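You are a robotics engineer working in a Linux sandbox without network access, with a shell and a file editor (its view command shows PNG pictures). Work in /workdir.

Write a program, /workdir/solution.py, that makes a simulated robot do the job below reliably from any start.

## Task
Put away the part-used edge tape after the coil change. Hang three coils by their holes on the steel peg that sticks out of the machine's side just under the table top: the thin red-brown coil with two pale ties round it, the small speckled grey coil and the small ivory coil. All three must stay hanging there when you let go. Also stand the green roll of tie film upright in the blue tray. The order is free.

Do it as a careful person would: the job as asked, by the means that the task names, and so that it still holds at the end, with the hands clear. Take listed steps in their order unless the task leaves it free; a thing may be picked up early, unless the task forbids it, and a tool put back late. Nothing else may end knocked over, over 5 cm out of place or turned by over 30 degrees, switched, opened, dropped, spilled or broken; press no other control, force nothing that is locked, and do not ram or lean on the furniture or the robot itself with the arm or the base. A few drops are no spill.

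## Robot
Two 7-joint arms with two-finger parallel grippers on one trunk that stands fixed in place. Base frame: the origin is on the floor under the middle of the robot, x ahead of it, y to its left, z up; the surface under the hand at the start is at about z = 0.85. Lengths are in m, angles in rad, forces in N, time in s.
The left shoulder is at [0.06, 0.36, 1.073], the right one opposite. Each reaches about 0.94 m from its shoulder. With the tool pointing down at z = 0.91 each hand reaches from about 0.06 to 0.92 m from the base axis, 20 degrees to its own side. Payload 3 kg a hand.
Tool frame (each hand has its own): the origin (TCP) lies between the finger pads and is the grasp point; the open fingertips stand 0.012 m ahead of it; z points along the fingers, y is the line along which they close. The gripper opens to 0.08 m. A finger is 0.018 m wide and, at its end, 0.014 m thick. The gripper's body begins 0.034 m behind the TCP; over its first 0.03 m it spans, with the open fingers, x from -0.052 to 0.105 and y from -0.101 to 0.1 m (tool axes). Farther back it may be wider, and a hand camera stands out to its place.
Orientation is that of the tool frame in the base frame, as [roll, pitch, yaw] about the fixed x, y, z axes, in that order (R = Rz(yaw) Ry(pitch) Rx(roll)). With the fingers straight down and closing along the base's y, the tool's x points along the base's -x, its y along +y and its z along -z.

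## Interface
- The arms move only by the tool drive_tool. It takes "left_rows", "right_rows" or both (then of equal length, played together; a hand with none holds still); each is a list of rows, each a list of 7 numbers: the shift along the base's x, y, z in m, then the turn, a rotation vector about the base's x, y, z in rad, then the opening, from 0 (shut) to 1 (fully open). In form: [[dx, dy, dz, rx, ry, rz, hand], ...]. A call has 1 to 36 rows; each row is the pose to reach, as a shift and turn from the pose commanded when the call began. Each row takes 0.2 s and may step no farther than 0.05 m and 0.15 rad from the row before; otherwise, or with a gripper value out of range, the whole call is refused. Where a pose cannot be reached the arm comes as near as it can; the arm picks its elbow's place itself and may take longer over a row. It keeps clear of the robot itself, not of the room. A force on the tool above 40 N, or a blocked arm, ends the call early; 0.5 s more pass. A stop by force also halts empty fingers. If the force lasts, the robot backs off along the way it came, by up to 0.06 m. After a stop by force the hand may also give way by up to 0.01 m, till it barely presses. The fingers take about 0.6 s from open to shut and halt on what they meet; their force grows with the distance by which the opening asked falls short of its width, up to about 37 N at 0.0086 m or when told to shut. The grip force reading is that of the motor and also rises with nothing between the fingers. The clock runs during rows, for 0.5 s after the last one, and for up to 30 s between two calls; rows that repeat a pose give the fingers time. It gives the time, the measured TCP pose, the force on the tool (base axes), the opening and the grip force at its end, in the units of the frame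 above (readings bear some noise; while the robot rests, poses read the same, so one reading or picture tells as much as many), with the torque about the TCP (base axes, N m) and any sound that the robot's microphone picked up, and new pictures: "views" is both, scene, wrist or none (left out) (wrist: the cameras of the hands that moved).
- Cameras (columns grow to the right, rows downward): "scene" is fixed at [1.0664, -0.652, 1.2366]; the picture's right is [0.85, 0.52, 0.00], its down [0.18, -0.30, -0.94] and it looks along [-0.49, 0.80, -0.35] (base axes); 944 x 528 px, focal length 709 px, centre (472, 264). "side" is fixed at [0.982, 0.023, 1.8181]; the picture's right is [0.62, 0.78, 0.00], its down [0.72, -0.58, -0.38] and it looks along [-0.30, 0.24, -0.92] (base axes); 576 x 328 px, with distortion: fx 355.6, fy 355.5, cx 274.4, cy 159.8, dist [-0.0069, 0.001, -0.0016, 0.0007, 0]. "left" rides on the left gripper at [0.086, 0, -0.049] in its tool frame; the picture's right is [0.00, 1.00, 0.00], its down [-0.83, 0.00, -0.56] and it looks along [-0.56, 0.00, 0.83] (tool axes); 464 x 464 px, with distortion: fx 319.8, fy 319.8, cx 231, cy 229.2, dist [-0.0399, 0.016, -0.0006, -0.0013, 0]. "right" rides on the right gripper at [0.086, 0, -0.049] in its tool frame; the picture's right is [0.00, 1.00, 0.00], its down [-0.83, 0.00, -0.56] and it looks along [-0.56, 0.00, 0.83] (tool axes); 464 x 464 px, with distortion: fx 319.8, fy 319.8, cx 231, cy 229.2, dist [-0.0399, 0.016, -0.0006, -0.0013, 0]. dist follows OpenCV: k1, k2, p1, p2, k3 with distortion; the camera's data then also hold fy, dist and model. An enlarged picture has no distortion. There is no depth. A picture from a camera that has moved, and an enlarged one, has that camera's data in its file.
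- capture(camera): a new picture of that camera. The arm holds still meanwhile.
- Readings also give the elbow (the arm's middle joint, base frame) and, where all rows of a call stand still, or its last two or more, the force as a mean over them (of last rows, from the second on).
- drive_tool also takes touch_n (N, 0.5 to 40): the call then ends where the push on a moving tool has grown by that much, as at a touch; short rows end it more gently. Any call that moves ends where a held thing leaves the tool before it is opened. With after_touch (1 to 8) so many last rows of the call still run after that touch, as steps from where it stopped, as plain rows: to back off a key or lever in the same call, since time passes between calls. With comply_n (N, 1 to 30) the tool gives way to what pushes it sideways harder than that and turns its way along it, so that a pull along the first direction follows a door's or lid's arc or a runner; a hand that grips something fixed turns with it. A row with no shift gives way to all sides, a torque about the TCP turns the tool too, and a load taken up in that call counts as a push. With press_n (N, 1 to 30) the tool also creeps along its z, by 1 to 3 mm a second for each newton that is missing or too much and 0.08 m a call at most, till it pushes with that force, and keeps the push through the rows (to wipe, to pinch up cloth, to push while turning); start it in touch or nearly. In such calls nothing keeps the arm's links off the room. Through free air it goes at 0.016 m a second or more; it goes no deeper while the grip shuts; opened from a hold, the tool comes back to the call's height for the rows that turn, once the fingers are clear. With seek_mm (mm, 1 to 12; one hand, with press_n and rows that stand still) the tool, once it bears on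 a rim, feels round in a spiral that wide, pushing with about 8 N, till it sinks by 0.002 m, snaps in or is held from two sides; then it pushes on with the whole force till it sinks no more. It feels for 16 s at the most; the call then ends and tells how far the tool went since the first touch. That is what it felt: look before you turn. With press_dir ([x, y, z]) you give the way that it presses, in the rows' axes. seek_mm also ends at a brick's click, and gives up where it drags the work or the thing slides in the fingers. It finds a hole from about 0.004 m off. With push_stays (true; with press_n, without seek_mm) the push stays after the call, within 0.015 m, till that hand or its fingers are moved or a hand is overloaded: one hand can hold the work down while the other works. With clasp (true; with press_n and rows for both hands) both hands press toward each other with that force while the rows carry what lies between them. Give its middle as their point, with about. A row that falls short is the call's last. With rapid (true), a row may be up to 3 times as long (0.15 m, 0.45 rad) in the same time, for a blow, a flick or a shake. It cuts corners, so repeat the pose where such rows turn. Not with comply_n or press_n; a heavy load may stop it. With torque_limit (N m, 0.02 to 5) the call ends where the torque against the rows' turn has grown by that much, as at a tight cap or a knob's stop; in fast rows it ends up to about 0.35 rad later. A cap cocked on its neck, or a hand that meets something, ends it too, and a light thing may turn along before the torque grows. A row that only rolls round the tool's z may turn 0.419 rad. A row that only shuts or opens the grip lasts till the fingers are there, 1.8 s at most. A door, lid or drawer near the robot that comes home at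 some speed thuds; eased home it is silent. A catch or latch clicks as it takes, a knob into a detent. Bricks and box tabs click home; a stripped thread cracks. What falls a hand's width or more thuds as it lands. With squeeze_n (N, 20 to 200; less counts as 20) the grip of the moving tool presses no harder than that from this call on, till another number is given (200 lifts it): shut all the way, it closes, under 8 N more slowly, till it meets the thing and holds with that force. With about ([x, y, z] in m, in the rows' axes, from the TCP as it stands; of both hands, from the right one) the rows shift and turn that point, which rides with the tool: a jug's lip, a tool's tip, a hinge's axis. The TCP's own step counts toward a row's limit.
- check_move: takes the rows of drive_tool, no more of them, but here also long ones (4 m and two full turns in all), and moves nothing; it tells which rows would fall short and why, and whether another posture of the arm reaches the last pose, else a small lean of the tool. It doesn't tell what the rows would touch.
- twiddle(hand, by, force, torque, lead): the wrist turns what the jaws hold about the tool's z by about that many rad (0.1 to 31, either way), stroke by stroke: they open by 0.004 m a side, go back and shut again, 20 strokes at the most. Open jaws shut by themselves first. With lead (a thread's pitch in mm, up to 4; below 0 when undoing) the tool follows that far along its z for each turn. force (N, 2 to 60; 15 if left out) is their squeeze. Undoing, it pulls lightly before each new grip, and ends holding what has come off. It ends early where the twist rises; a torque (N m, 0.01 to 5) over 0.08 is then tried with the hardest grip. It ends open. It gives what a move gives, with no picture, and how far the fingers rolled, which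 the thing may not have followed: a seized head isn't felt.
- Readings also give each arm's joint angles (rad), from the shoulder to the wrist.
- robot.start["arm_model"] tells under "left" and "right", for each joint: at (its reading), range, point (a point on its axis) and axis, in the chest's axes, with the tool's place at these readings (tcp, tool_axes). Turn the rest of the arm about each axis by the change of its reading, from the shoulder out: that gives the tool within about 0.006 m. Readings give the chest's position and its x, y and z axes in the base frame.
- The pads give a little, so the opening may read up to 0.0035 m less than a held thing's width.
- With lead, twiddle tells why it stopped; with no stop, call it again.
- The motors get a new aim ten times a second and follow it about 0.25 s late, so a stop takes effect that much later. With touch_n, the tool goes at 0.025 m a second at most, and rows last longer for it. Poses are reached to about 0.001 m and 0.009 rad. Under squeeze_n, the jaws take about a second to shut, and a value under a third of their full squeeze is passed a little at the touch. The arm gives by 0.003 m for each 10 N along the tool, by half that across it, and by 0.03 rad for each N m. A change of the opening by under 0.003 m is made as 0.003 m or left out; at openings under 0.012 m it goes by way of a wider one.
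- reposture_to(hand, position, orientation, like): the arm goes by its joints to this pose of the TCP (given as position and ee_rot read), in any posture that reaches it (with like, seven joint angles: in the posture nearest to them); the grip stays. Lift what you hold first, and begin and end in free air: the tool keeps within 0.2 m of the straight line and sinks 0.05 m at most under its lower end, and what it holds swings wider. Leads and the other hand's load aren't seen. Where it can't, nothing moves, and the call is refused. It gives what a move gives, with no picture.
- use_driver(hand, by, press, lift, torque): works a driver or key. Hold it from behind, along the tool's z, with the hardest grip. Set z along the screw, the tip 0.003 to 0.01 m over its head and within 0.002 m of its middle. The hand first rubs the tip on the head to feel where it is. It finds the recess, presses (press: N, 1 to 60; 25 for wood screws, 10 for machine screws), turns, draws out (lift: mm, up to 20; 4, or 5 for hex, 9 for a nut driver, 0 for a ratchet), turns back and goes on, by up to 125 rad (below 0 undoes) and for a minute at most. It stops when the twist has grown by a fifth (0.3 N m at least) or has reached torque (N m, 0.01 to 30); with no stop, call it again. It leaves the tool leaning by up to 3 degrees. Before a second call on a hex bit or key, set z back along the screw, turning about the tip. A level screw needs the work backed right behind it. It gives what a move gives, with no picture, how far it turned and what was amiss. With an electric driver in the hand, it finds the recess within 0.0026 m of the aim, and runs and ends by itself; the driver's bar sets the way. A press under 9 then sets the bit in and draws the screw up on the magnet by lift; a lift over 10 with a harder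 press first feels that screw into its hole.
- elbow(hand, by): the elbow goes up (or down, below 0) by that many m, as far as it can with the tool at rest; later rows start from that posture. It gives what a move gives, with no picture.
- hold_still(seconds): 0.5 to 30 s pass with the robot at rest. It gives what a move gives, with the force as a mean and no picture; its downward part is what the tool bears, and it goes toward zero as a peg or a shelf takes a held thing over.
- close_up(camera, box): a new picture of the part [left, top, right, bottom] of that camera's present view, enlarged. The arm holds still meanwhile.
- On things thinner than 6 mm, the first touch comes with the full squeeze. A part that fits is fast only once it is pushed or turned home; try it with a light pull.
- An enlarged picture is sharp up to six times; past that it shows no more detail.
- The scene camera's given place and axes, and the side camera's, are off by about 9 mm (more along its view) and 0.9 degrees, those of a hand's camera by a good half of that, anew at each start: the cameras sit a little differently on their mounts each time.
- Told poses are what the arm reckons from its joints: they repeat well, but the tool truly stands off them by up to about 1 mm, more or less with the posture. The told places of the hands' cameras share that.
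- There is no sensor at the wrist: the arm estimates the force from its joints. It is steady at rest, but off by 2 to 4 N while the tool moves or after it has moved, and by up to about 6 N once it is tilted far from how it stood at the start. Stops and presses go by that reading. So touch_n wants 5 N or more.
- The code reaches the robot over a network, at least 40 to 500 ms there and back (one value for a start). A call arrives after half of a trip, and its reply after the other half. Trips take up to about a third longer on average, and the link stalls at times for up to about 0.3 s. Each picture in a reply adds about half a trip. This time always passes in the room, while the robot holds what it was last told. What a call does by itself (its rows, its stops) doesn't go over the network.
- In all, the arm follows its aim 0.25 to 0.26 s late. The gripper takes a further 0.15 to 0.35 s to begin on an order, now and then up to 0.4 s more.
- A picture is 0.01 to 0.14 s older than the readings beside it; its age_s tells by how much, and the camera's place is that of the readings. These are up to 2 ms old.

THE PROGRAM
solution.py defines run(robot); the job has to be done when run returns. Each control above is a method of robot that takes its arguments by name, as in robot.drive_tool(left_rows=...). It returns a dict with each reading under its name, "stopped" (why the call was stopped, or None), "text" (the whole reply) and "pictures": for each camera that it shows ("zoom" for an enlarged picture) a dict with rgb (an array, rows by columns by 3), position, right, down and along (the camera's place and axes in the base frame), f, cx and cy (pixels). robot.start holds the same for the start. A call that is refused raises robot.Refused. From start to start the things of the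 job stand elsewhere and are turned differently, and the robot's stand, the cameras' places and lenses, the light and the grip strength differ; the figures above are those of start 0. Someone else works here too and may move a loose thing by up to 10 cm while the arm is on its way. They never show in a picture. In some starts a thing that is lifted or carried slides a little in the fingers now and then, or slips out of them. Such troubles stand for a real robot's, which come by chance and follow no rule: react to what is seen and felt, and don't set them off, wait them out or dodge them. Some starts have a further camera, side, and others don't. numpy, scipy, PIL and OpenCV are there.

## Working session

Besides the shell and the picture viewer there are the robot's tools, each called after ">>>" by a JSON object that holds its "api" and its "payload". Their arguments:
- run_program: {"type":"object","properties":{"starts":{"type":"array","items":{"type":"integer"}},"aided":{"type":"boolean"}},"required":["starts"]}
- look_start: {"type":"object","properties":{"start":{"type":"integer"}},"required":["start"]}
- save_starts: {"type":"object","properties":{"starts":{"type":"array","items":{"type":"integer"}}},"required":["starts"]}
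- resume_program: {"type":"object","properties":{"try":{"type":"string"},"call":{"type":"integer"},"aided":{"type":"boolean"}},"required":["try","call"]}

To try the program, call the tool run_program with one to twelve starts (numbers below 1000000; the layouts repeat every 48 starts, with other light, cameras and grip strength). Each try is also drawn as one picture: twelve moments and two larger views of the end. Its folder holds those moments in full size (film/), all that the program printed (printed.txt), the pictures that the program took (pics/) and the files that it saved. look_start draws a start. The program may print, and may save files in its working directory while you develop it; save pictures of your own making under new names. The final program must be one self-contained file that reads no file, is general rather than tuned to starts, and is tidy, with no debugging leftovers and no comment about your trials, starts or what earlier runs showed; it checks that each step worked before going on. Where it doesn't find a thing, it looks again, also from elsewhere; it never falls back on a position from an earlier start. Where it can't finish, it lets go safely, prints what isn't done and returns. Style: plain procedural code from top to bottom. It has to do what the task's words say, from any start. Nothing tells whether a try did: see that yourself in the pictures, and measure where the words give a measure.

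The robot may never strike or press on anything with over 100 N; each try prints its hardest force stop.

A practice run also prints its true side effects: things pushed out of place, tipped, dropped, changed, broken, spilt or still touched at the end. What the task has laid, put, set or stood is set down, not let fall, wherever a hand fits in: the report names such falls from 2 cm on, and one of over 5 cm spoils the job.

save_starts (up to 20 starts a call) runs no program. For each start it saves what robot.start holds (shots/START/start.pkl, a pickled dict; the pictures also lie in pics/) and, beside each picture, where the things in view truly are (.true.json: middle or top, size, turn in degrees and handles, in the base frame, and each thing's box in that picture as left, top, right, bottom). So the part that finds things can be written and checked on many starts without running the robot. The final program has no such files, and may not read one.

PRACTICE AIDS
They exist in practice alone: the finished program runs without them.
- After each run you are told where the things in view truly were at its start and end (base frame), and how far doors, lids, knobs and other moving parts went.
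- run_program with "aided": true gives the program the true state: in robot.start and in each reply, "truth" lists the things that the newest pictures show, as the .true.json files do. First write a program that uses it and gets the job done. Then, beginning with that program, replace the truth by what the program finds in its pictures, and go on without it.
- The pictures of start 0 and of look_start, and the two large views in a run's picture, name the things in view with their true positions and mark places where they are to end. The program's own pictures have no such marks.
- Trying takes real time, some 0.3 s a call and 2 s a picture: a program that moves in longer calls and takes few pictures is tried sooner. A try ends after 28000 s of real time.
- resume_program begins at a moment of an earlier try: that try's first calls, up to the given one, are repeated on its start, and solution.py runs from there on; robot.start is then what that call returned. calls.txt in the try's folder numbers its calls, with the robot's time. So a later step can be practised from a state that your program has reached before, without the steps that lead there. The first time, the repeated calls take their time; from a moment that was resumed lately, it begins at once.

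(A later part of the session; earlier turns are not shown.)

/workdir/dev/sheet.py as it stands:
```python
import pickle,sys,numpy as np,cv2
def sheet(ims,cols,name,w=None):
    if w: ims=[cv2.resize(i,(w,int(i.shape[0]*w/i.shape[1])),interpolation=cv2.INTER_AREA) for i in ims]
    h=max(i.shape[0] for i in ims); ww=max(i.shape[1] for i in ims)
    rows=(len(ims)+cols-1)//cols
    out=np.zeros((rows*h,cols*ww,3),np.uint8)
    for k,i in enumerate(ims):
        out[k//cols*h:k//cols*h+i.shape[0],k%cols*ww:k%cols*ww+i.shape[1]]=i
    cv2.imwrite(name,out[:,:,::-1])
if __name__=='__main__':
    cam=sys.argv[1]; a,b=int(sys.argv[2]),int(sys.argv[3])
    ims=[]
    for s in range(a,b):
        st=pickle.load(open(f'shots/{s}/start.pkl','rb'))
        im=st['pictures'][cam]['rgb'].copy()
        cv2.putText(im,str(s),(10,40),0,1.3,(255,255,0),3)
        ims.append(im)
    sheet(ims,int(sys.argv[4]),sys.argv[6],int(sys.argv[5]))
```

View /workdir/viz/r0.png

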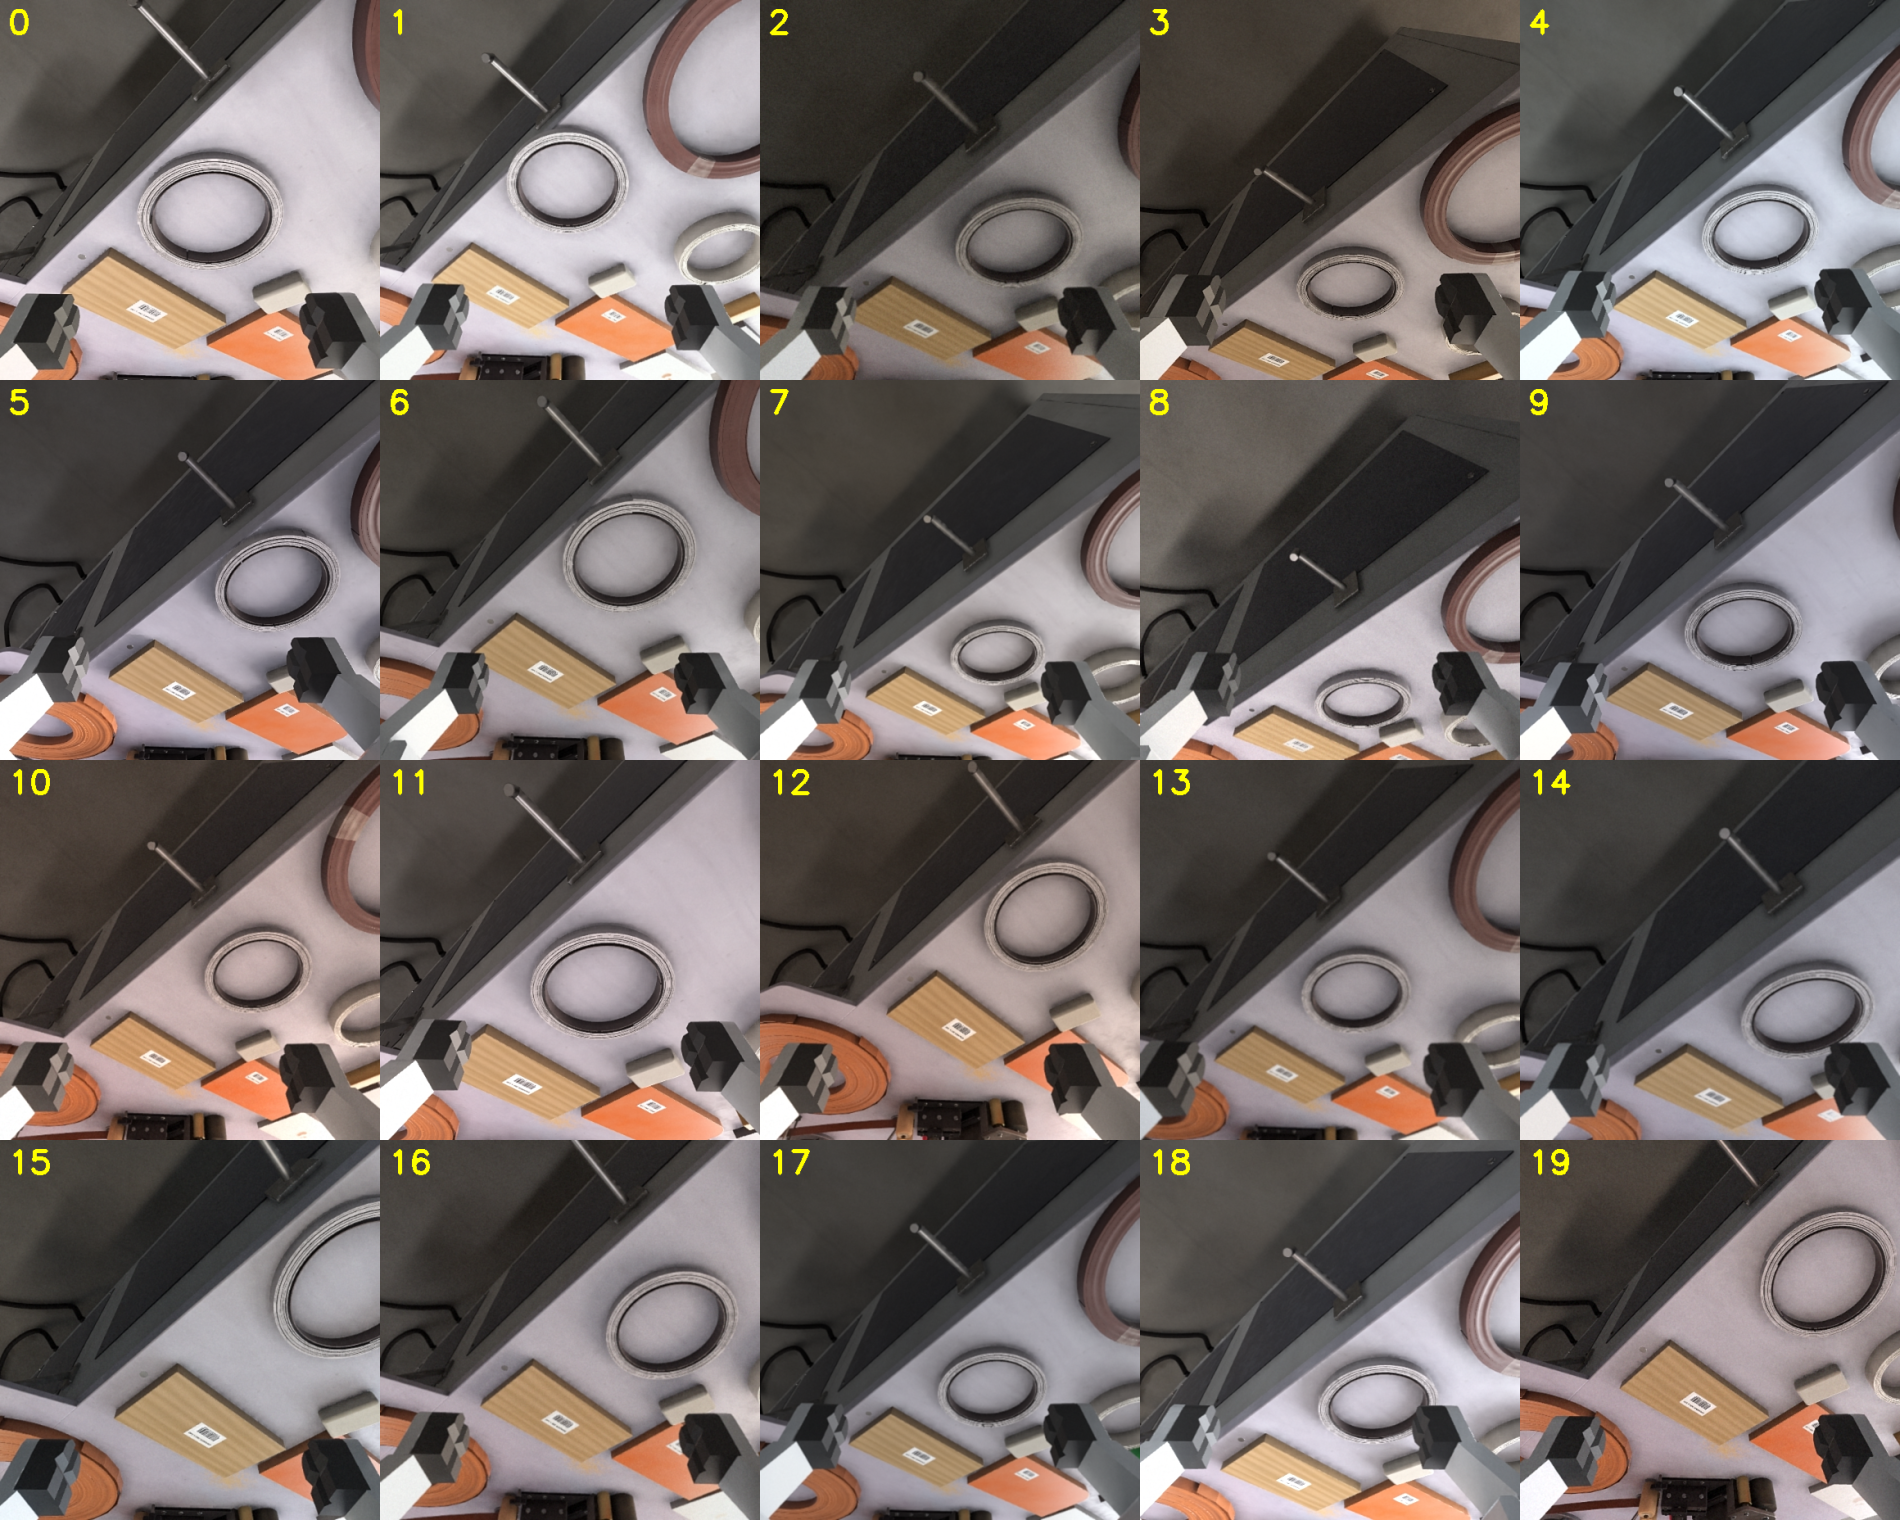

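View /workdir/viz/l0.png

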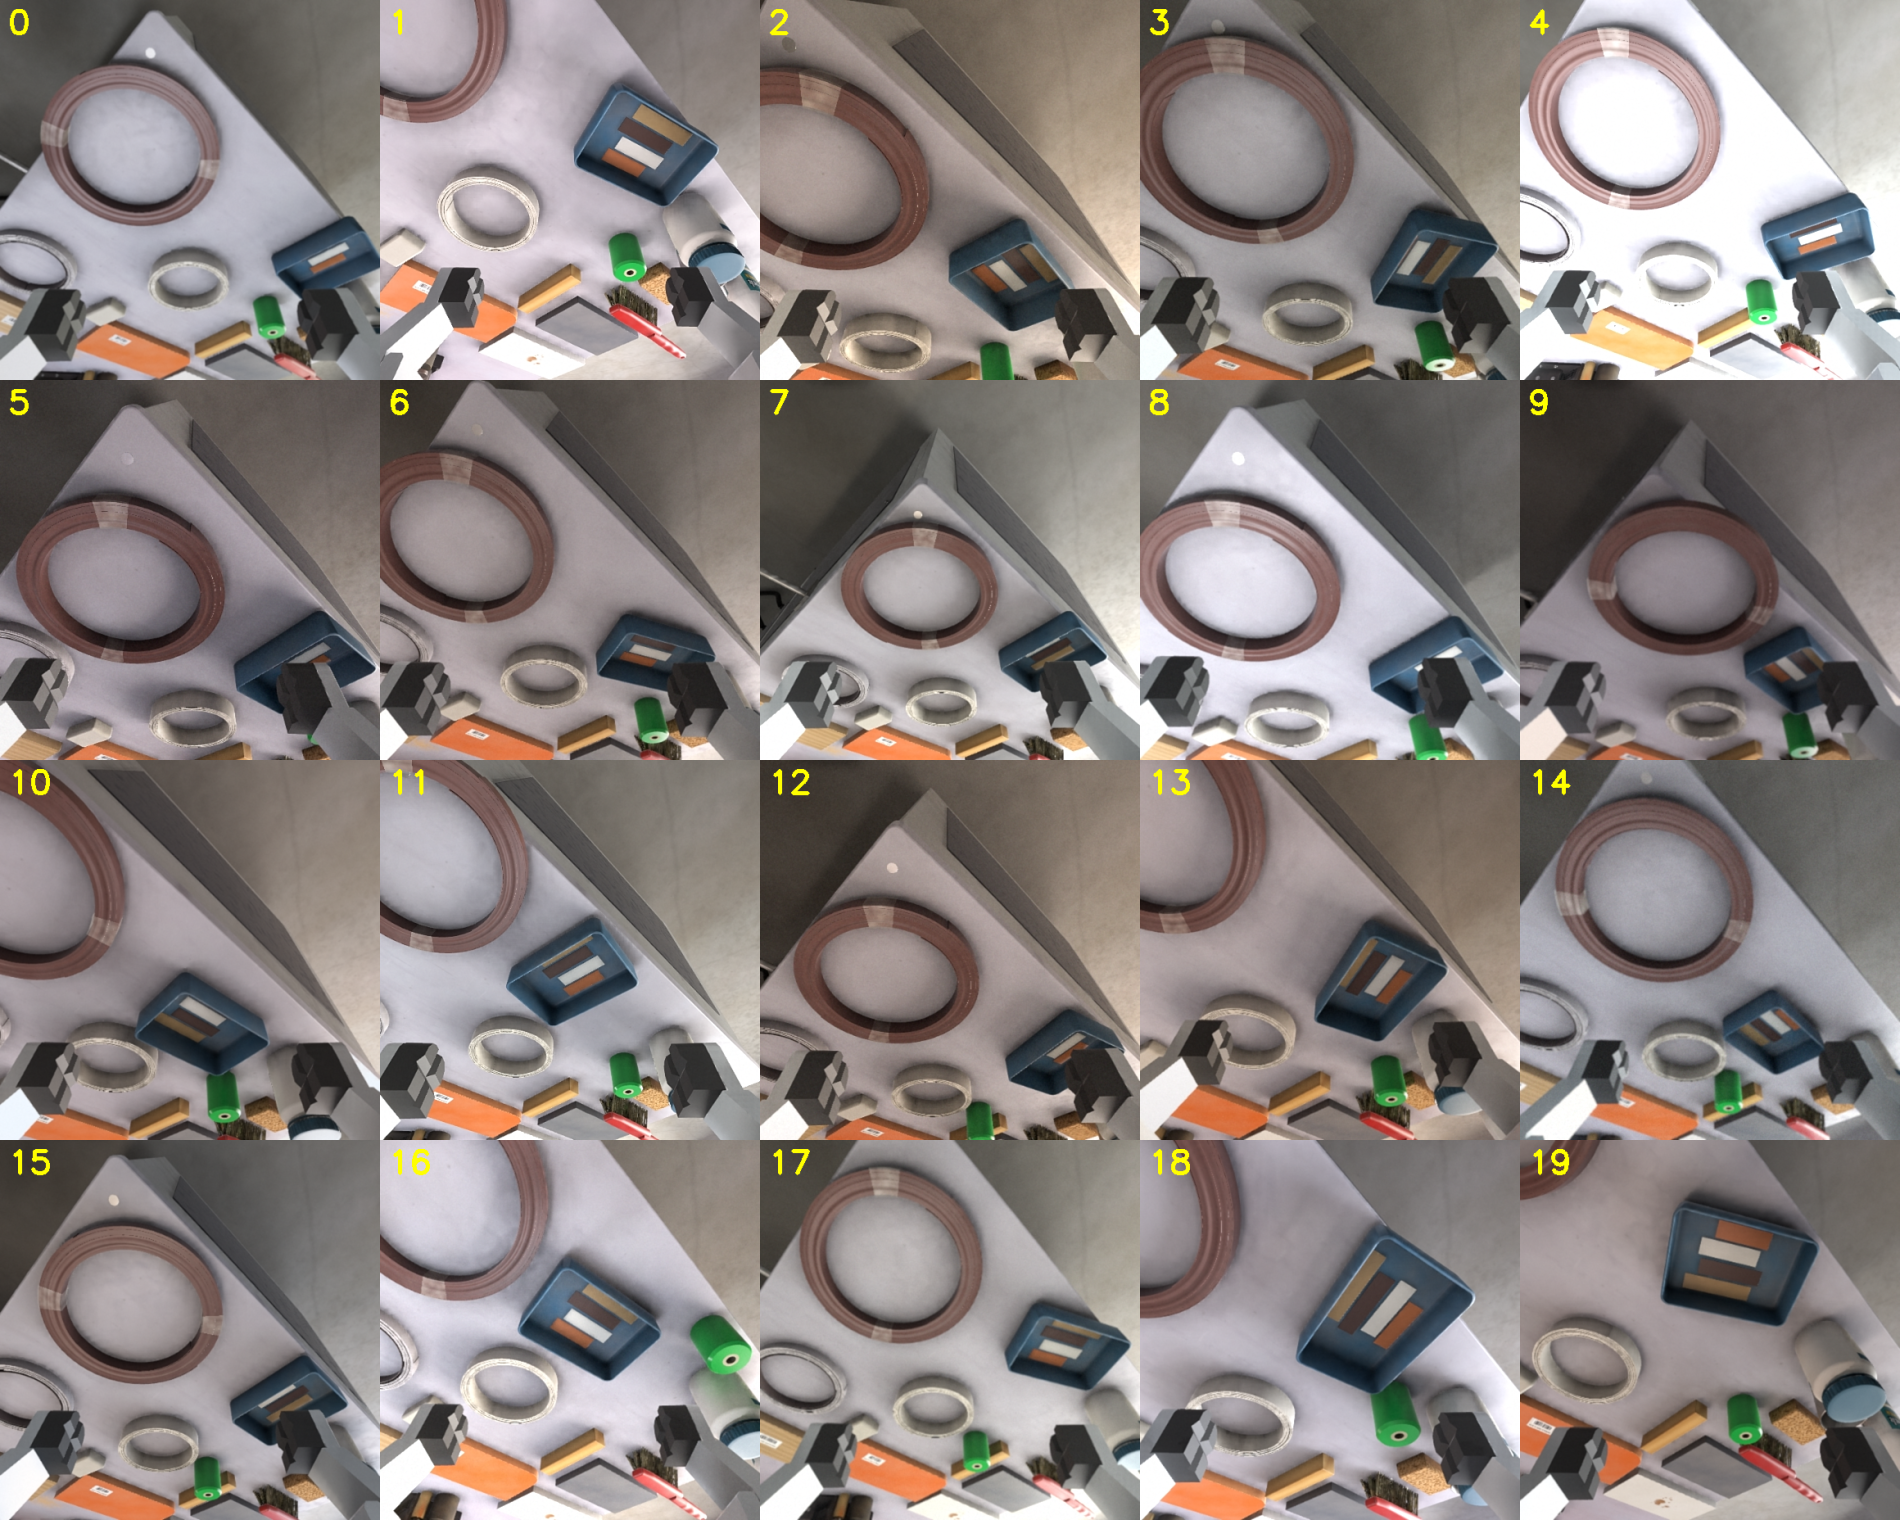

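View /workdir/viz/d0.png

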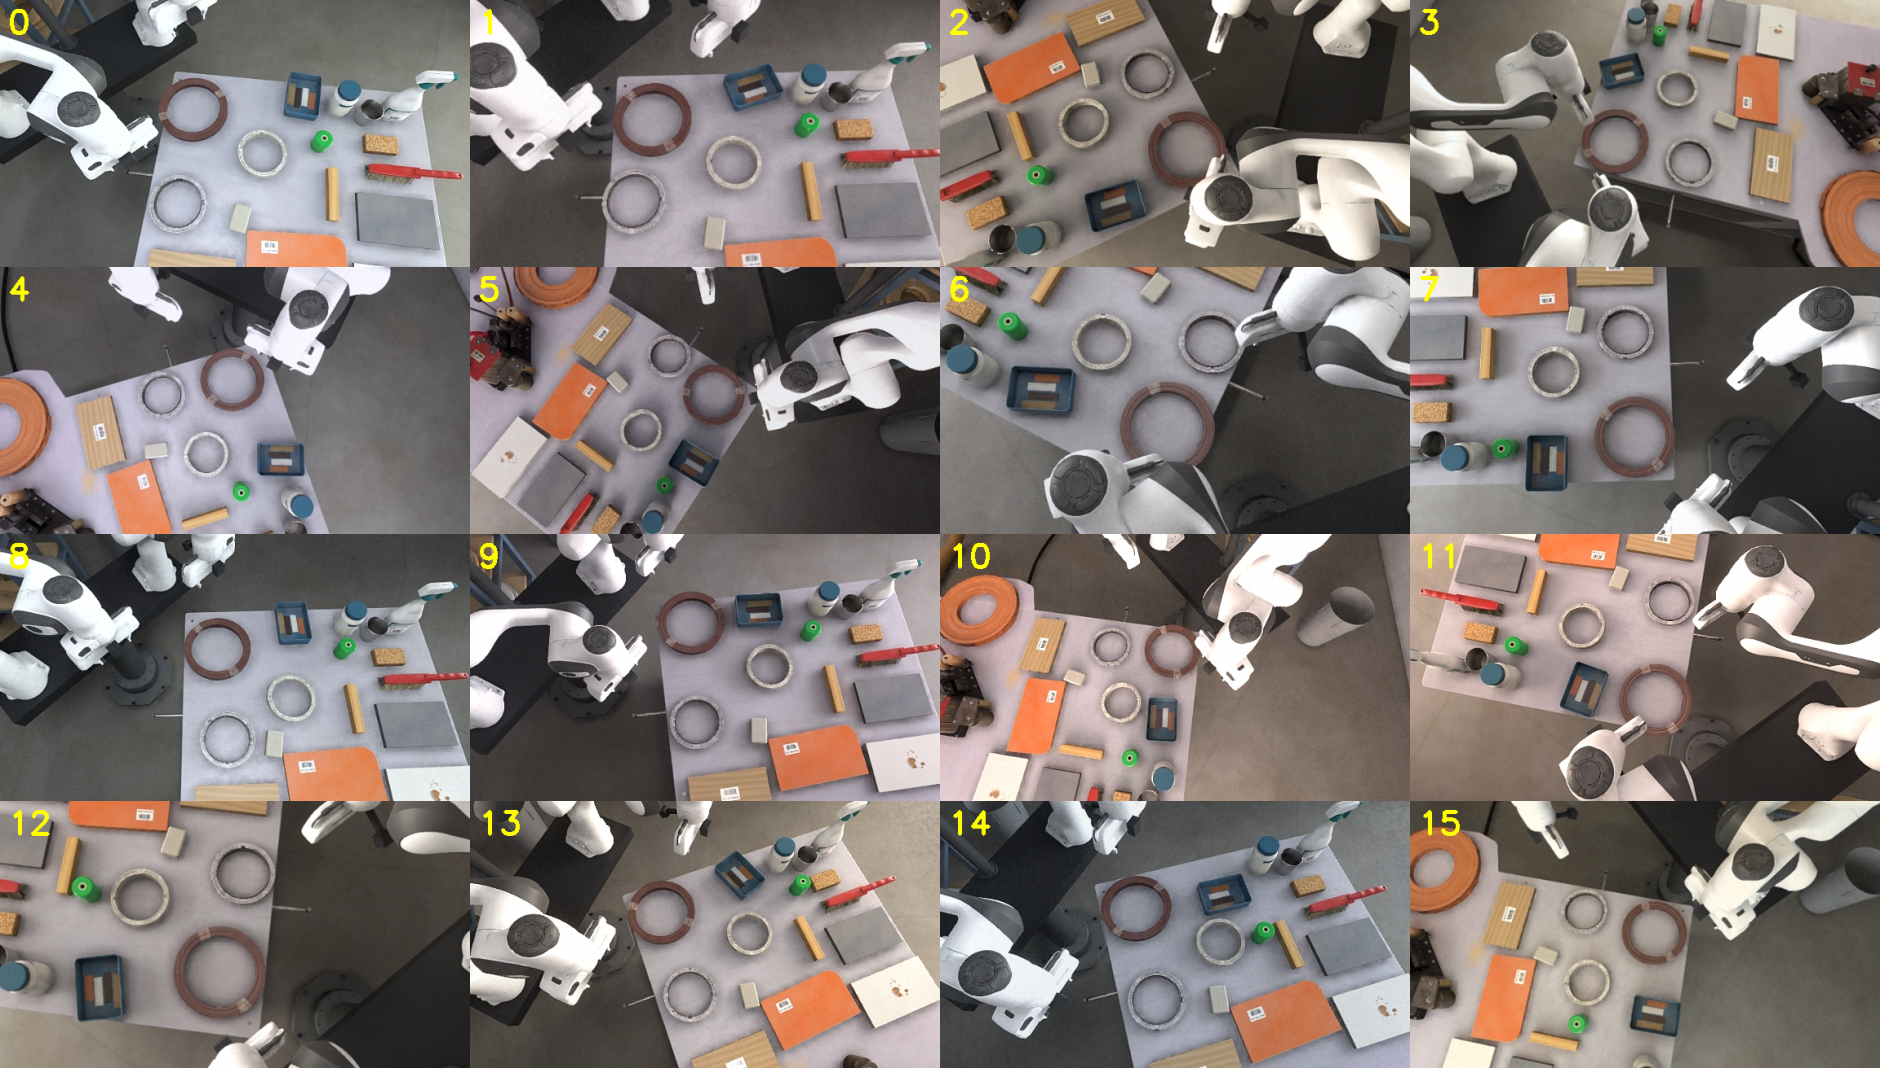

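```bash
cd /workdir; python3 - <<'E'
import json,pickle,glob,numpy as np
u=np.array([1,1])/2**.5; v=np.array([-1,1])/2**.5
rows={}
for s in range(36):
    th={}
    for f in glob.glob(f'shots/{s}/pics/*.true.json'):
        for t in json.load(open(f))['things']: th[t['name']]=t
    peg=np.array(th['coil peg']['top'][:2])
    for n,t in th.items():
        c=np.array(t.get('centre',t.get('top'))[:2])
        rows.setdefault(n,[]).append([(c-peg)@u,(c-peg)@v,np.linalg.norm(c-[.06,.36]),np.linalg.norm(c-[.06,-.36]),t['yaw'],s])
np.set_printoptions(precision=3,suppress=True,linewidth=200)
for n,r in rows.items():
    r=np.array(r); print(n,len(r),'min',r.min(0),'max',r.max(0))
print(np.array(rows['green tie film roll']))
print(np.array(rows['glue pellet jar']))
E
```

```text
red-brown tape coil 36 min [   0.163    0.176    0.367    0.548 -152.       0.   ] max [  0.21    0.305   0.594   0.906 146.     35.   ]
coil peg 36 min [  0.      0.      0.512   0.456 -45.      0.   ] max [  0.      0.      0.816   0.687 -45.     35.   ]
small grey tape coil 36 min [   0.144   -0.124    0.658    0.631 -170.       0.   ] max [  0.223   0.006   0.875   0.909 149.     35.   ]
small ivory tape coil 36 min [   0.425    0.015    0.654    0.843 -139.       0.   ] max [  0.496   0.095   0.848   1.164 172.     35.   ]
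green tie film roll 36 min [   0.493   -0.041    0.659    0.98  -168.       0.   ] max [  0.72    0.359   0.919   1.308 171.     35.   ]
offcut tray 36 min [   0.413    0.216    0.525    0.819 -152.       0.   ] max [  0.561   0.35    0.779   1.236 154.     35.   ]
hard felt pad 12 min [  0.373  -0.131   0.753   0.844 -55.      0.   ] max [  0.373  -0.129   0.955   1.019 -55.     35.   ]
part label 13 min [   0.243   -0.32     0.872    0.837 -135.       0.   ] max [   0.243   -0.32     1.103    0.949 -135.      35.   ]
oak drawer panel 12 min [   0.243   -0.32     0.872    0.837 -135.       0.   ] max [   0.243   -0.32     1.103    0.949 -135.      35.   ]
blue offcut tray 31 min [   0.413    0.216    0.525    0.819 -152.       1.   ] max [  0.542   0.35    0.729   1.166 154.     35.   ]
tape offcut 32 min [   0.397    0.177    0.501    0.781 -152.       1.   ] max [  0.562   0.387   0.75    1.172 154.     35.   ]
lid 15 min [  0.692   0.31    0.722   1.073 135.      1.   ] max [  0.694   0.311   0.821   1.298 135.     35.   ]
glue pellet jar 12 min [  0.692   0.31    0.722   1.073 135.      1.   ] max [  0.694   0.311   0.821   1.298 135.     35.   ]
steel measuring cup 2 min [   0.783    0.27     0.818    1.163 -135.      19.   ] max [   0.783    0.27     0.818    1.163 -135.      20.   ]
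wooden rubbing block 1 min [  0.663  -0.02    0.947   1.077 -45.     20.   ] max [  0.663  -0.02    0.947   1.077 -45.     20.   ]
shelf label 1 min [   0.471   -0.204    0.952    1.046 -132.      30.   ] max [   0.471   -0.204    0.952    1.046 -132.      30.   ]
[[   0.624    0.151    0.863    1.203  -65.       0.   ]
 [   0.678    0.18     0.87     1.114   -7.       1.   ]
 [   0.641    0.137    0.828    1.223   12.       2.   ]
 [   0.687    0.204    0.871    1.217 -154.       3.   ]
 [   0.605    0.134    0.852    1.136  115.       4.   ]
 [   0.587    0.274    0.784    1.228 -168.       5.   ]
 [   0.675    0.163    0.889    1.308  -99.       6.   ]
 [   0.585    0.288    0.822    1.278  -49.       7.   ]
 [   0.664    0.2      0.868    1.244  -38.       8.   ]
 [   0.625    0.201    0.851    1.258   18.       9.   ]
 [   0.653    0.177    0.843    1.234  -17.      10.   ]
 [   0.68     0.198    0.861    1.161  -49.      11.   ]
 [   0.59     0.05     0.875    1.219   80.      12.   ]
 [   0.72     0.178    0.904    1.202   91.      13.   ]
 [   0.585    0.036    0.914    1.086  127.      14.   ]
 [   0.585    0.054    0.861    1.166  -87.      15.   ]
 [   0.588    0.359    0.689    1.073 -167.      16.   ]
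 [   0.596    0.029    0.919    1.182 -122.      17.   ]
 [   0.602    0.255    0.764    1.033  -61.      18.   ]
 [   0.719    0.12     0.872    1.106  -52.      19.   ]
 [   0.585    0.081    0.82     0.98   129.      20.   ]
 [   0.689    0.185    0.871    1.271   90.      21.   ]
 [   0.597   -0.041    0.899    1.18   -64.      22.   ]
 [   0.493    0.22     0.659    1.085  171.      23.   ]
 [   0.619    0.214    0.839    1.253  130.      24.   ]
 [   0.598    0.088    0.889    1.227  132.      25.   ]
 [   0.668    0.178    0.871    1.197   22.      26.   ]
 [   0.668    0.197    0.78     1.049 -126.      27.   ]
 [   0.648    0.211    0.733    1.196  167.      28.   ]
 [   0.59     0.334    0.794    1.301  -76.      29.   ]
 [   0.66     0.118    0.84     1.189  -69.      30.   ]
 [   0.592   -0.025    0.885    1.174  -75.      31.   ]
 [   0.697    0.142    0.916    1.228   74.      32.   ]
 [   0.649    0.205    0.852    1.229  139.      33.   ]
 [   0.577    0.129    0.89     1.256  -51.      34.   ]
 [   0.712    0.177    0.825    1.094  131.      35.   ]]
[[  0.693   0.311   0.792   1.122 135.      1.   ]
 [  0.693   0.31    0.821   1.289 135.     10.   ]
 [  0.693   0.31    0.803   1.174 135.     13.   ]
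 [  0.692   0.31    0.802   1.173 135.     16.   ]
 [  0.693   0.311   0.792   1.122 135.     18.   ]
 [  0.694   0.31    0.722   1.074 135.     19.   ]
 [  0.694   0.31    0.722   1.074 135.     20.   ]
 [  0.693   0.31    0.819   1.227 135.     26.   ]
 [  0.693   0.31    0.722   1.073 135.     27.   ]
 [  0.693   0.31    0.804   1.298 135.     31.   ]
 [  0.692   0.31    0.818   1.227 135.     32.   ]
 [  0.694   0.31    0.722   1.074 135.     35.   ]]
```

```bash
cd /workdir; python3 - <<'E'
import pickle,cv2,numpy as np,sys
sys.path.insert(0,'dev')
from sheet import sheet
ims=[]
for s,box in [(0,(320,360,480,460)),(8,(380,370,540,470)),(9,(330,365,490,465)),(0,(340,0,540,200)),(2,(290,0,560,200)),(11,(390,0,590,220))]:
    im=pickle.load(open(f'shots/{s}/start.pkl','rb'))['pictures']['scene']['rgb']
    c=im[box[1]:box[3],box[0]:box[2]]
    ims.append(cv2.resize(c,(600,int(600*c.shape[0]/c.shape[1])),interpolation=cv2.INTER_CUBIC))
sheet(ims,3,'viz/a.png')
E
```

```text
(no output)
```

View /workdir/viz/a.png

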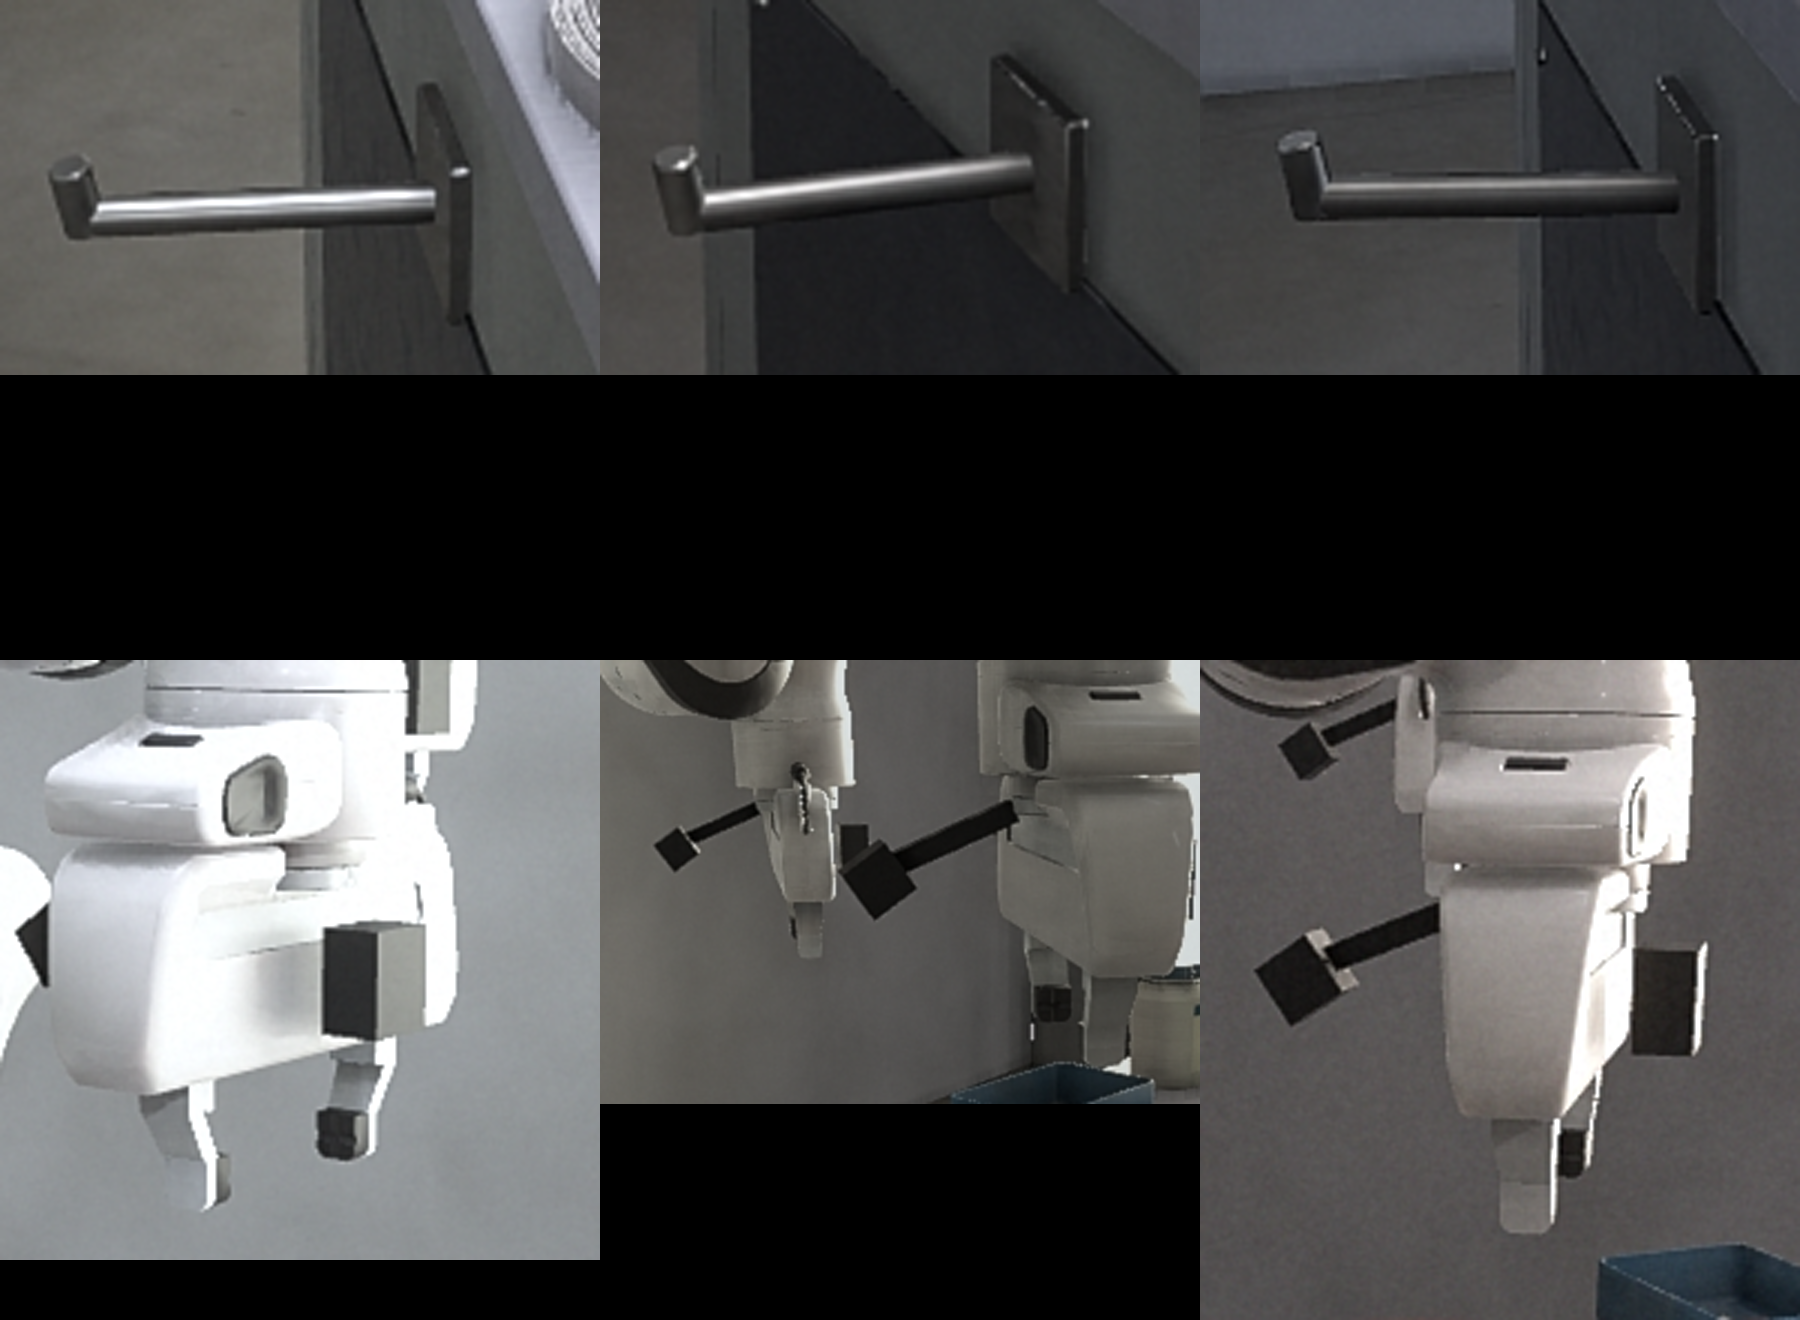

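```bash
cd /workdir; cat > dev/kin.py <<'E'
import numpy as np, pickle, json, glob
from scipy.spatial.transform import Rotation as Rot
np.set_printoptions(precision=3,suppress=True,linewidth=200)
def load(s): return pickle.load(open(f'/workdir/shots/{s}/start.pkl','rb'))
def truth(s):
    th={}
    for f in glob.glob(f'/workdir/shots/{s}/pics/*.true.json'):
        for t in json.load(open(f))['things']: th[t['name']]=t
    return th
def rot(a,t):
    x,y,z=a; c=np.cos(t); s=np.sin(t); k=1-c
    return np.array([[c+x*x*k,x*y*k-z*s,x*z*k+y*s],[y*x*k+z*s,c+y*y*k,y*z*k-x*s],[z*x*k-y*s,z*y*k+x*s,c+z*z*k]])
def model(st,hand):
    m=st['arm_model'][hand]; c=np.array(st['chest position'])
    ax=np.array(m['axis']); ax/=np.linalg.norm(ax,axis=1)[:,None]
    U,_,V=np.linalg.svd(np.array(m['tool_axes']).T)
    return dict(at=np.array(m['at']),lo=np.array(m['range'])[:,0],hi=np.array(m['range'])[:,1],pt=np.array(m['point'])+c,ax=ax,tcp=np.array(m['tcp'])+c,R=U@V)
def fk(m,q):
    R=np.eye(3); t=np.zeros(3); P=np.zeros((7,3)); A=np.zeros((7,3))
    for i in range(7):
        P[i]=R@m['pt'][i]+t; A[i]=R@m['ax'][i]
        R=R@rot(m['ax'][i],q[i]-m['at'][i]); t=P[i]-R@m['pt'][i]
    return R@m['tcp']+t,R@m['R'],P,A
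def logR(R):
    w=np.array([R[2,1]-R[1,2],R[0,2]-R[2,0],R[1,0]-R[0,1]])/2; s=np.linalg.norm(w); c=(np.trace(R)-1)/2
    if s<1e-6: return w if c>0 else Rot.from_matrix(R).as_rotvec()
    return w*np.arctan2(s,c)/s
def ik(m,p,R,q,it=60,centre=0.0):
    q=np.array(q,float); mid=(m['lo']+m['hi'])/2; half=(m['hi']-m['lo'])/2
    for k in range(it):
        pp,RR,P,A=fk(m,q)
        e=np.r_[p-pp,0.3*logR(R@RR.T)]
        if np.linalg.norm(e)<2e-4 and (centre==0 or k>it//2): return q,True
        J=np.vstack([np.cross(A,pp-P).T,0.3*A.T])
        Ji=J.T@np.linalg.inv(J@J.T+4e-4*np.eye(6))
        dq=Ji@e
        if centre and k<it//2:
            x=(q-mid)/half
            g=-centre*x**5
            n=np.linalg.svd(J)[2][-1]
            dq+=n*(n@g)
        s=np.abs(dq).max()
        if s>0.3: dq*=0.3/s
        q=np.clip(q+dq,m['lo'],m['hi'])
    return q,np.linalg.norm(e)<1e-3
def margin(m,q): return min((q-m['lo']).min(),(m['hi']-q).min())
E
cat > dev/study1.py <<'E'
from kin import *
st=load(0); M={h:model(st,h) for h in('left','right')}
s1=load(5)
for h in M: print(fk(M[h],s1[h+'_joint angles'])[0],s1[h+'_position'],fk(M[h],s1[h+'_joint angles'])[2][3],s1[h+'_elbow'])
u=np.array([1,1,0])/2**.5; v=np.array([-1,1,0])/2**.5; z=np.array([0,0,1.])
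rng=np.random.default_rng(0)
for h in ('right','left'):
  m=M[h]
  for peg in [(0.58,-0.06),(0.51,-0.27),(0.44,0.01),(0.61,0.05),(0.58,-0.27)]:
    for clock in (3,6,9):
      for sg in (1,-1):
        ph=clock*np.pi/6; rad=np.cos(ph)*z-np.sin(ph)*v
        c=np.array([*peg,0.757-0.075]); p=c+0.085*rad
        y=sg*rad; R=np.column_stack([np.cross(y,u),y,u])
        best=None
        for k in range(12):
            q,ok=ik(m,p,R,rng.uniform(m['lo'],m['hi'])*0.7,it=100,centre=1.0)
            if ok and (best is None or margin(m,q)>margin(m,best)): best=q
        if best is not None: print(h,peg,clock,'x=',R[:,0],best,'%.2f'%margin(m,best),'elbow',fk(m,best)[2][3],'wrist',fk(m,best)[2][4])
        else: print(h,peg,clock,sg,'none')
E
cd dev; time python3 study1.py
```

```text
[0.422 0.391 1.069] [0.4223, 0.3913, 1.0692] [-0.041  0.346  1.383] [-0.041, 0.345, 1.3831]
[ 0.542 -0.019  1.117] [0.5414, -0.0197, 1.1176] [ 0.154 -0.297  1.379] [0.1539, -0.297, 1.3788]
right (0.58, -0.06) 3 x= [-0.  0.  1.] [-0.445  1.305  0.588  1.871  2.152  1.077 -0.287] 0.42 elbow [ 0.371 -0.458  1.09 ] wrist [ 0.511 -0.284  0.766]
right (0.58, -0.06) 3 x= [ 0. -0. -1.] [-0.048  1.132  0.233  1.914  2.407  1.351 -3.227] 0.42 elbow [ 0.381 -0.356  1.135] wrist [ 0.499 -0.272  0.77 ]
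right (0.58, -0.06) 6 x= [ 0.707 -0.707  0.   ] [-0.278  1.514  0.514  1.763  2.216  1.21   1.178] 0.21 elbow [ 0.378 -0.408  1.019] wrist [ 0.457 -0.23   0.678]
right (0.58, -0.06) 6 x= [-0.707  0.707 -0.   ] [-0.217  1.48   0.466  1.77   2.265  1.258 -1.932] 0.25 elbow [ 0.382 -0.393  1.028] wrist [ 0.456 -0.228  0.679]
right (0.58, -0.06) 9 x= [ 0. -0. -1.] [ 0.168  1.118  0.31   2.112  2.682  1.506 -3.421] 0.18 elbow [ 0.37  -0.282  1.14 ] wrist [ 0.391 -0.163  0.767]
right (0.58, -0.06) 9 x= [-0.  0.  1.] [-0.324  1.378  0.655  2.061  2.368  1.23  -0.601] 0.35 elbow [ 0.382 -0.415  1.069] wrist [ 0.409 -0.181  0.755]
right (0.51, -0.27) 3 x= [-0.  0.  1.] [-0.728  1.126  0.346  2.097  1.809  1.28  -0.125] 0.60 elbow [ 0.316 -0.551  1.139] wrist [ 0.432 -0.484  0.769]
right (0.51, -0.27) 3 x= [ 0. -0. -1.] [-0.304  1.056 -0.008  2.121  2.048  1.593 -3.171] 0.48 elbow [ 0.361 -0.455  1.157] wrist [ 0.426 -0.478  0.77 ]
right (0.51, -0.27) 6 x= [ 0.707 -0.707  0.   ] [-0.667  1.381  0.307  2.026  1.826  1.331  1.256] 0.35 elbow [ 0.331 -0.541  1.055] wrist [ 0.383 -0.436  0.681]
right (0.51, -0.27) 6 x= [-0.707  0.707 -0.   ] [-0.646  1.375  0.293  2.027  1.84   1.349 -1.881] 0.35 elbow [ 0.334 -0.537  1.057] wrist [ 0.383 -0.435  0.681]
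right (0.51, -0.27) 9 x= [ 0. -0. -1.] [ 0.123  1.064 -0.1    2.451  2.382  1.905 -3.328] 0.32 elbow [ 0.375 -0.329  1.155] wrist [ 0.315 -0.368  0.768]
right (0.51, -0.27) 9 x= [-0.  0.  1.] [-0.725  1.201  0.409  2.384  1.931  1.322 -0.501] 0.53 elbow [ 0.323 -0.549  1.117] wrist [ 0.333 -0.386  0.759]
right (0.44, 0.01) 3 x= [-0.  0.  1.] [-0.425  1.336  0.603  2.176  2.281  1.269 -0.594] 0.39 elbow [ 0.374 -0.45   1.081] wrist [ 0.389 -0.231  0.755]
right (0.44, 0.01) 3 x= [ 0. -0. -1.] [ 1.687  1.487 -0.665  2.217 -2.515  1.524 -2.315] 0.24 elbow [ 0.073 -0.036  1.035] wrist [ 0.308 -0.151  0.742]
right (0.44, 0.01) 6 x= [ 0.707 -0.707  0.   ] [-0.151  1.556  0.505  1.995  2.358  1.453  0.943] 0.17 elbow [ 0.379 -0.368  1.005] wrist [ 0.33  -0.173  0.668]
right (0.44, 0.01) 6 x= [-0.707  0.707 -0.   ] [-0.109  1.532  0.483  2.     2.391  1.482 -2.173] 0.20 elbow [ 0.381 -0.356  1.012] wrist [ 0.329 -0.172  0.669]
right (0.44, 0.01) 9 x= [ 0. -0. -1.] [-0.98  -1.493  2.434  2.162 -2.188  1.124 -2.412] 0.24 elbow [-0.074 -0.064  1.035] wrist [ 0.192 -0.035  0.748]
right (0.44, 0.01) 9 x= [-0.  0.  1.] [ 1.844  1.259 -0.526  2.202 -2.38   1.387  0.536] 0.47 elbow [ 0.013 -0.038  1.102] wrist [ 0.202 -0.044  0.758]
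right (0.61, 0.05) 3 x= [-0.  0.  1.] [-0.221  1.405  0.651  1.633  2.309  0.99  -0.321] 0.32 elbow [ 0.386 -0.382  1.061] wrist [ 0.543 -0.176  0.765]
right (0.61, 0.05) 3 x= [ 0. -0. -1.] [ 0.074  1.239  0.345  1.671  2.531  1.182 -3.269] 0.33 elbow [ 0.381 -0.308  1.102] wrist [ 0.532 -0.164  0.769]
right (0.61, 0.05) 6 x= [ 0.707 -0.707  0.   ] [-0.041  1.607  0.596  1.485  2.371  1.105  1.183] 0.12 elbow [ 0.375 -0.326  0.993] wrist [ 0.487 -0.12   0.678]
right (0.61, 0.05) 6 x= [-0.707  0.707 -0.   ] [ 1.331  1.675 -0.669  1.52  -2.636  1.271 -0.963] 0.05 elbow [ 0.183 -0.073  0.976] wrist [ 0.428 -0.061  0.669]
right (0.61, 0.05) 9 x= [ 0. -0. -1.] [ 1.63   1.498 -0.757  1.776 -2.551  1.157 -2.484] 0.23 elbow [ 0.098 -0.037  1.036] wrist [0.366 0.002 0.752]
right (0.61, 0.05) 9 x= [-0.  0.  1.] [ 1.598  1.467 -0.729  1.78  -2.577  1.178  0.629] 0.26 elbow [ 0.106 -0.038  1.044] wrist [0.367 0.    0.753]
right (0.58, -0.27) 3 x= [-0.  0.  1.] [-0.71   1.197  0.424  1.904  1.799  1.172 -0.021] 0.53 elbow [ 0.326 -0.544  1.118] wrist [ 0.495 -0.478  0.77 ]
right (0.58, -0.27) 3 x= [ 0. -0. -1.] [-0.379  1.109  0.115  1.924  2.019  1.43  -3.087] 0.56 elbow [ 0.36  -0.469  1.14 ] wrist [ 0.49  -0.473  0.77 ]
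right (0.58, -0.27) 6 x= [ 0.707 -0.707  0.   ] [-0.622  1.405  0.365  1.862  1.85   1.25   1.37 ] 0.32 elbow [ 0.341 -0.525  1.049] wrist [ 0.446 -0.429  0.683]
right (0.58, -0.27) 6 x= [-0.707  0.707 -0.   ] [-0.534  1.374  0.295  1.868  1.917  1.326 -1.751] 0.35 elbow [ 0.352 -0.505  1.057] wrist [ 0.445 -0.427  0.684]
right (0.58, -0.27) 9 x= [ 0. -0. -1.] [ 0.014  1.04  -0.02   2.296  2.349  1.72  -3.267] 0.38 elbow [ 0.374 -0.357  1.162] wrist [ 0.381 -0.364  0.769]
right (0.58, -0.27) 9 x= [-0.  0.  1.] [-0.626  1.173  0.431  2.243  2.007  1.292 -0.369] 0.56 elbow [ 0.34  -0.519  1.126] wrist [ 0.396 -0.379  0.764]
left (0.58, -0.06) 3 1 none
left (0.58, -0.06) 3 -1 none
left (0.58, -0.06) 6 1 none
left (0.58, -0.06) 6 -1 none
left (0.58, -0.06) 9 x= [ 0. -0. -1.] [ 0.933  1.308  0.122  1.409 -1.454  1.751 -3.547] 0.10 elbow [0.246 0.092 1.076] wrist [ 0.349 -0.122  0.763]
left (0.58, -0.06) 9 x= [-0.  0.  1.] [ 1.089  1.303 -0.072  1.415 -1.283  1.626 -0.426] 0.43 elbow [0.217 0.074 1.077] wrist [ 0.348 -0.12   0.762]
left (0.51, -0.27) 3 1 none
left (0.51, -0.27) 3 -1 none
left (0.51, -0.27) 6 1 none
left (0.51, -0.27) 6 -1 none
left (0.51, -0.27) 9 1 none
left (0.51, -0.27) 9 -1 none
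left (0.44, 0.01) 3 x= [-0.  0.  1.] [ 1.138  1.384 -0.044  1.237 -1.249  1.704 -0.507] 0.34 elbow [0.2   0.066 1.051] wrist [ 0.324 -0.166  0.759]
left (0.44, 0.01) 3 x= [ 0. -0. -1.] [-2.388 -1.477 -2.632  1.231 -1.787  2.034 -3.635] 0.01 elbow [0.267 0.111 1.031] wrist [ 0.324 -0.167  0.76 ]
left (0.44, 0.01) 6 x= [ 0.707 -0.707  0.   ] [ 1.165  1.485 -0.02   1.33  -1.205  1.672 -1.883] 0.24 elbow [0.188 0.065 1.018] wrist [ 0.275 -0.117  0.681]
left (0.44, 0.01) 6 x= [-0.707  0.707 -0.   ] [ 1.251  1.49  -0.121  1.337 -1.101  1.605  1.235] 0.24 elbow [0.17  0.058 1.017] wrist [ 0.273 -0.116  0.68 ]
left (0.44, 0.01) 9 x= [ 0. -0. -1.] [-2.472 -1.256 -2.626  1.852 -1.546  2.061 -3.198] 0.24 elbow [0.288 0.128 1.103] wrist [ 0.23  -0.073  0.77 ]
left (0.44, 0.01) 9 x= [-0.  0.  1.] [ 1.174  1.12   0.027  1.872 -1.177  1.651 -0.129] 0.61 elbow [0.182 0.064 1.137] wrist [ 0.226 -0.068  0.769]
left (0.61, 0.05) 3 x= [-0.  0.  1.] [ 0.893  1.65  -0.11   0.733 -1.411  1.571 -0.765] 0.08 elbow [0.261 0.126 0.966] wrist [ 0.481 -0.113  0.745]
left (0.61, 0.05) 3 -1 none
left (0.61, 0.05) 6 x= [ 0.707 -0.707  0.   ] [ 0.899  1.633 -0.075  1.01  -1.431  1.562 -2.074] 0.09 elbow [0.258 0.121 0.971] wrist [ 0.434 -0.066  0.674]
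left (0.61, 0.05) 6 x= [-0.707  0.707 -0.   ] [ 0.909  1.634 -0.089  1.01  -1.415  1.555  1.066] 0.09 elbow [0.256 0.12  0.971] wrist [ 0.434 -0.066  0.674]
left (0.61, 0.05) 9 x= [ 0. -0. -1.] [-2.623 -1.238 -2.78   1.706 -1.794  1.867 -3.418] 0.08 elbow [0.327 0.174 1.103] wrist [ 0.387 -0.019  0.767]
left (0.61, 0.05) 9 x= [-0.  0.  1.] [ 0.962  1.185 -0.108  1.703 -1.414  1.509 -0.267] 0.54 elbow [0.252 0.1   1.116] wrist [ 0.387 -0.02   0.767]
left (0.58, -0.27) 3 1 none
left (0.58, -0.27) 3 -1 none
left (0.58, -0.27) 6 1 none
left (0.58, -0.27) 6 -1 none
left (0.58, -0.27) 9 1 none
left (0.58, -0.27) 9 -1 none
real	0m7.895s
user	0m7.994s
sys	0m0.060s
```

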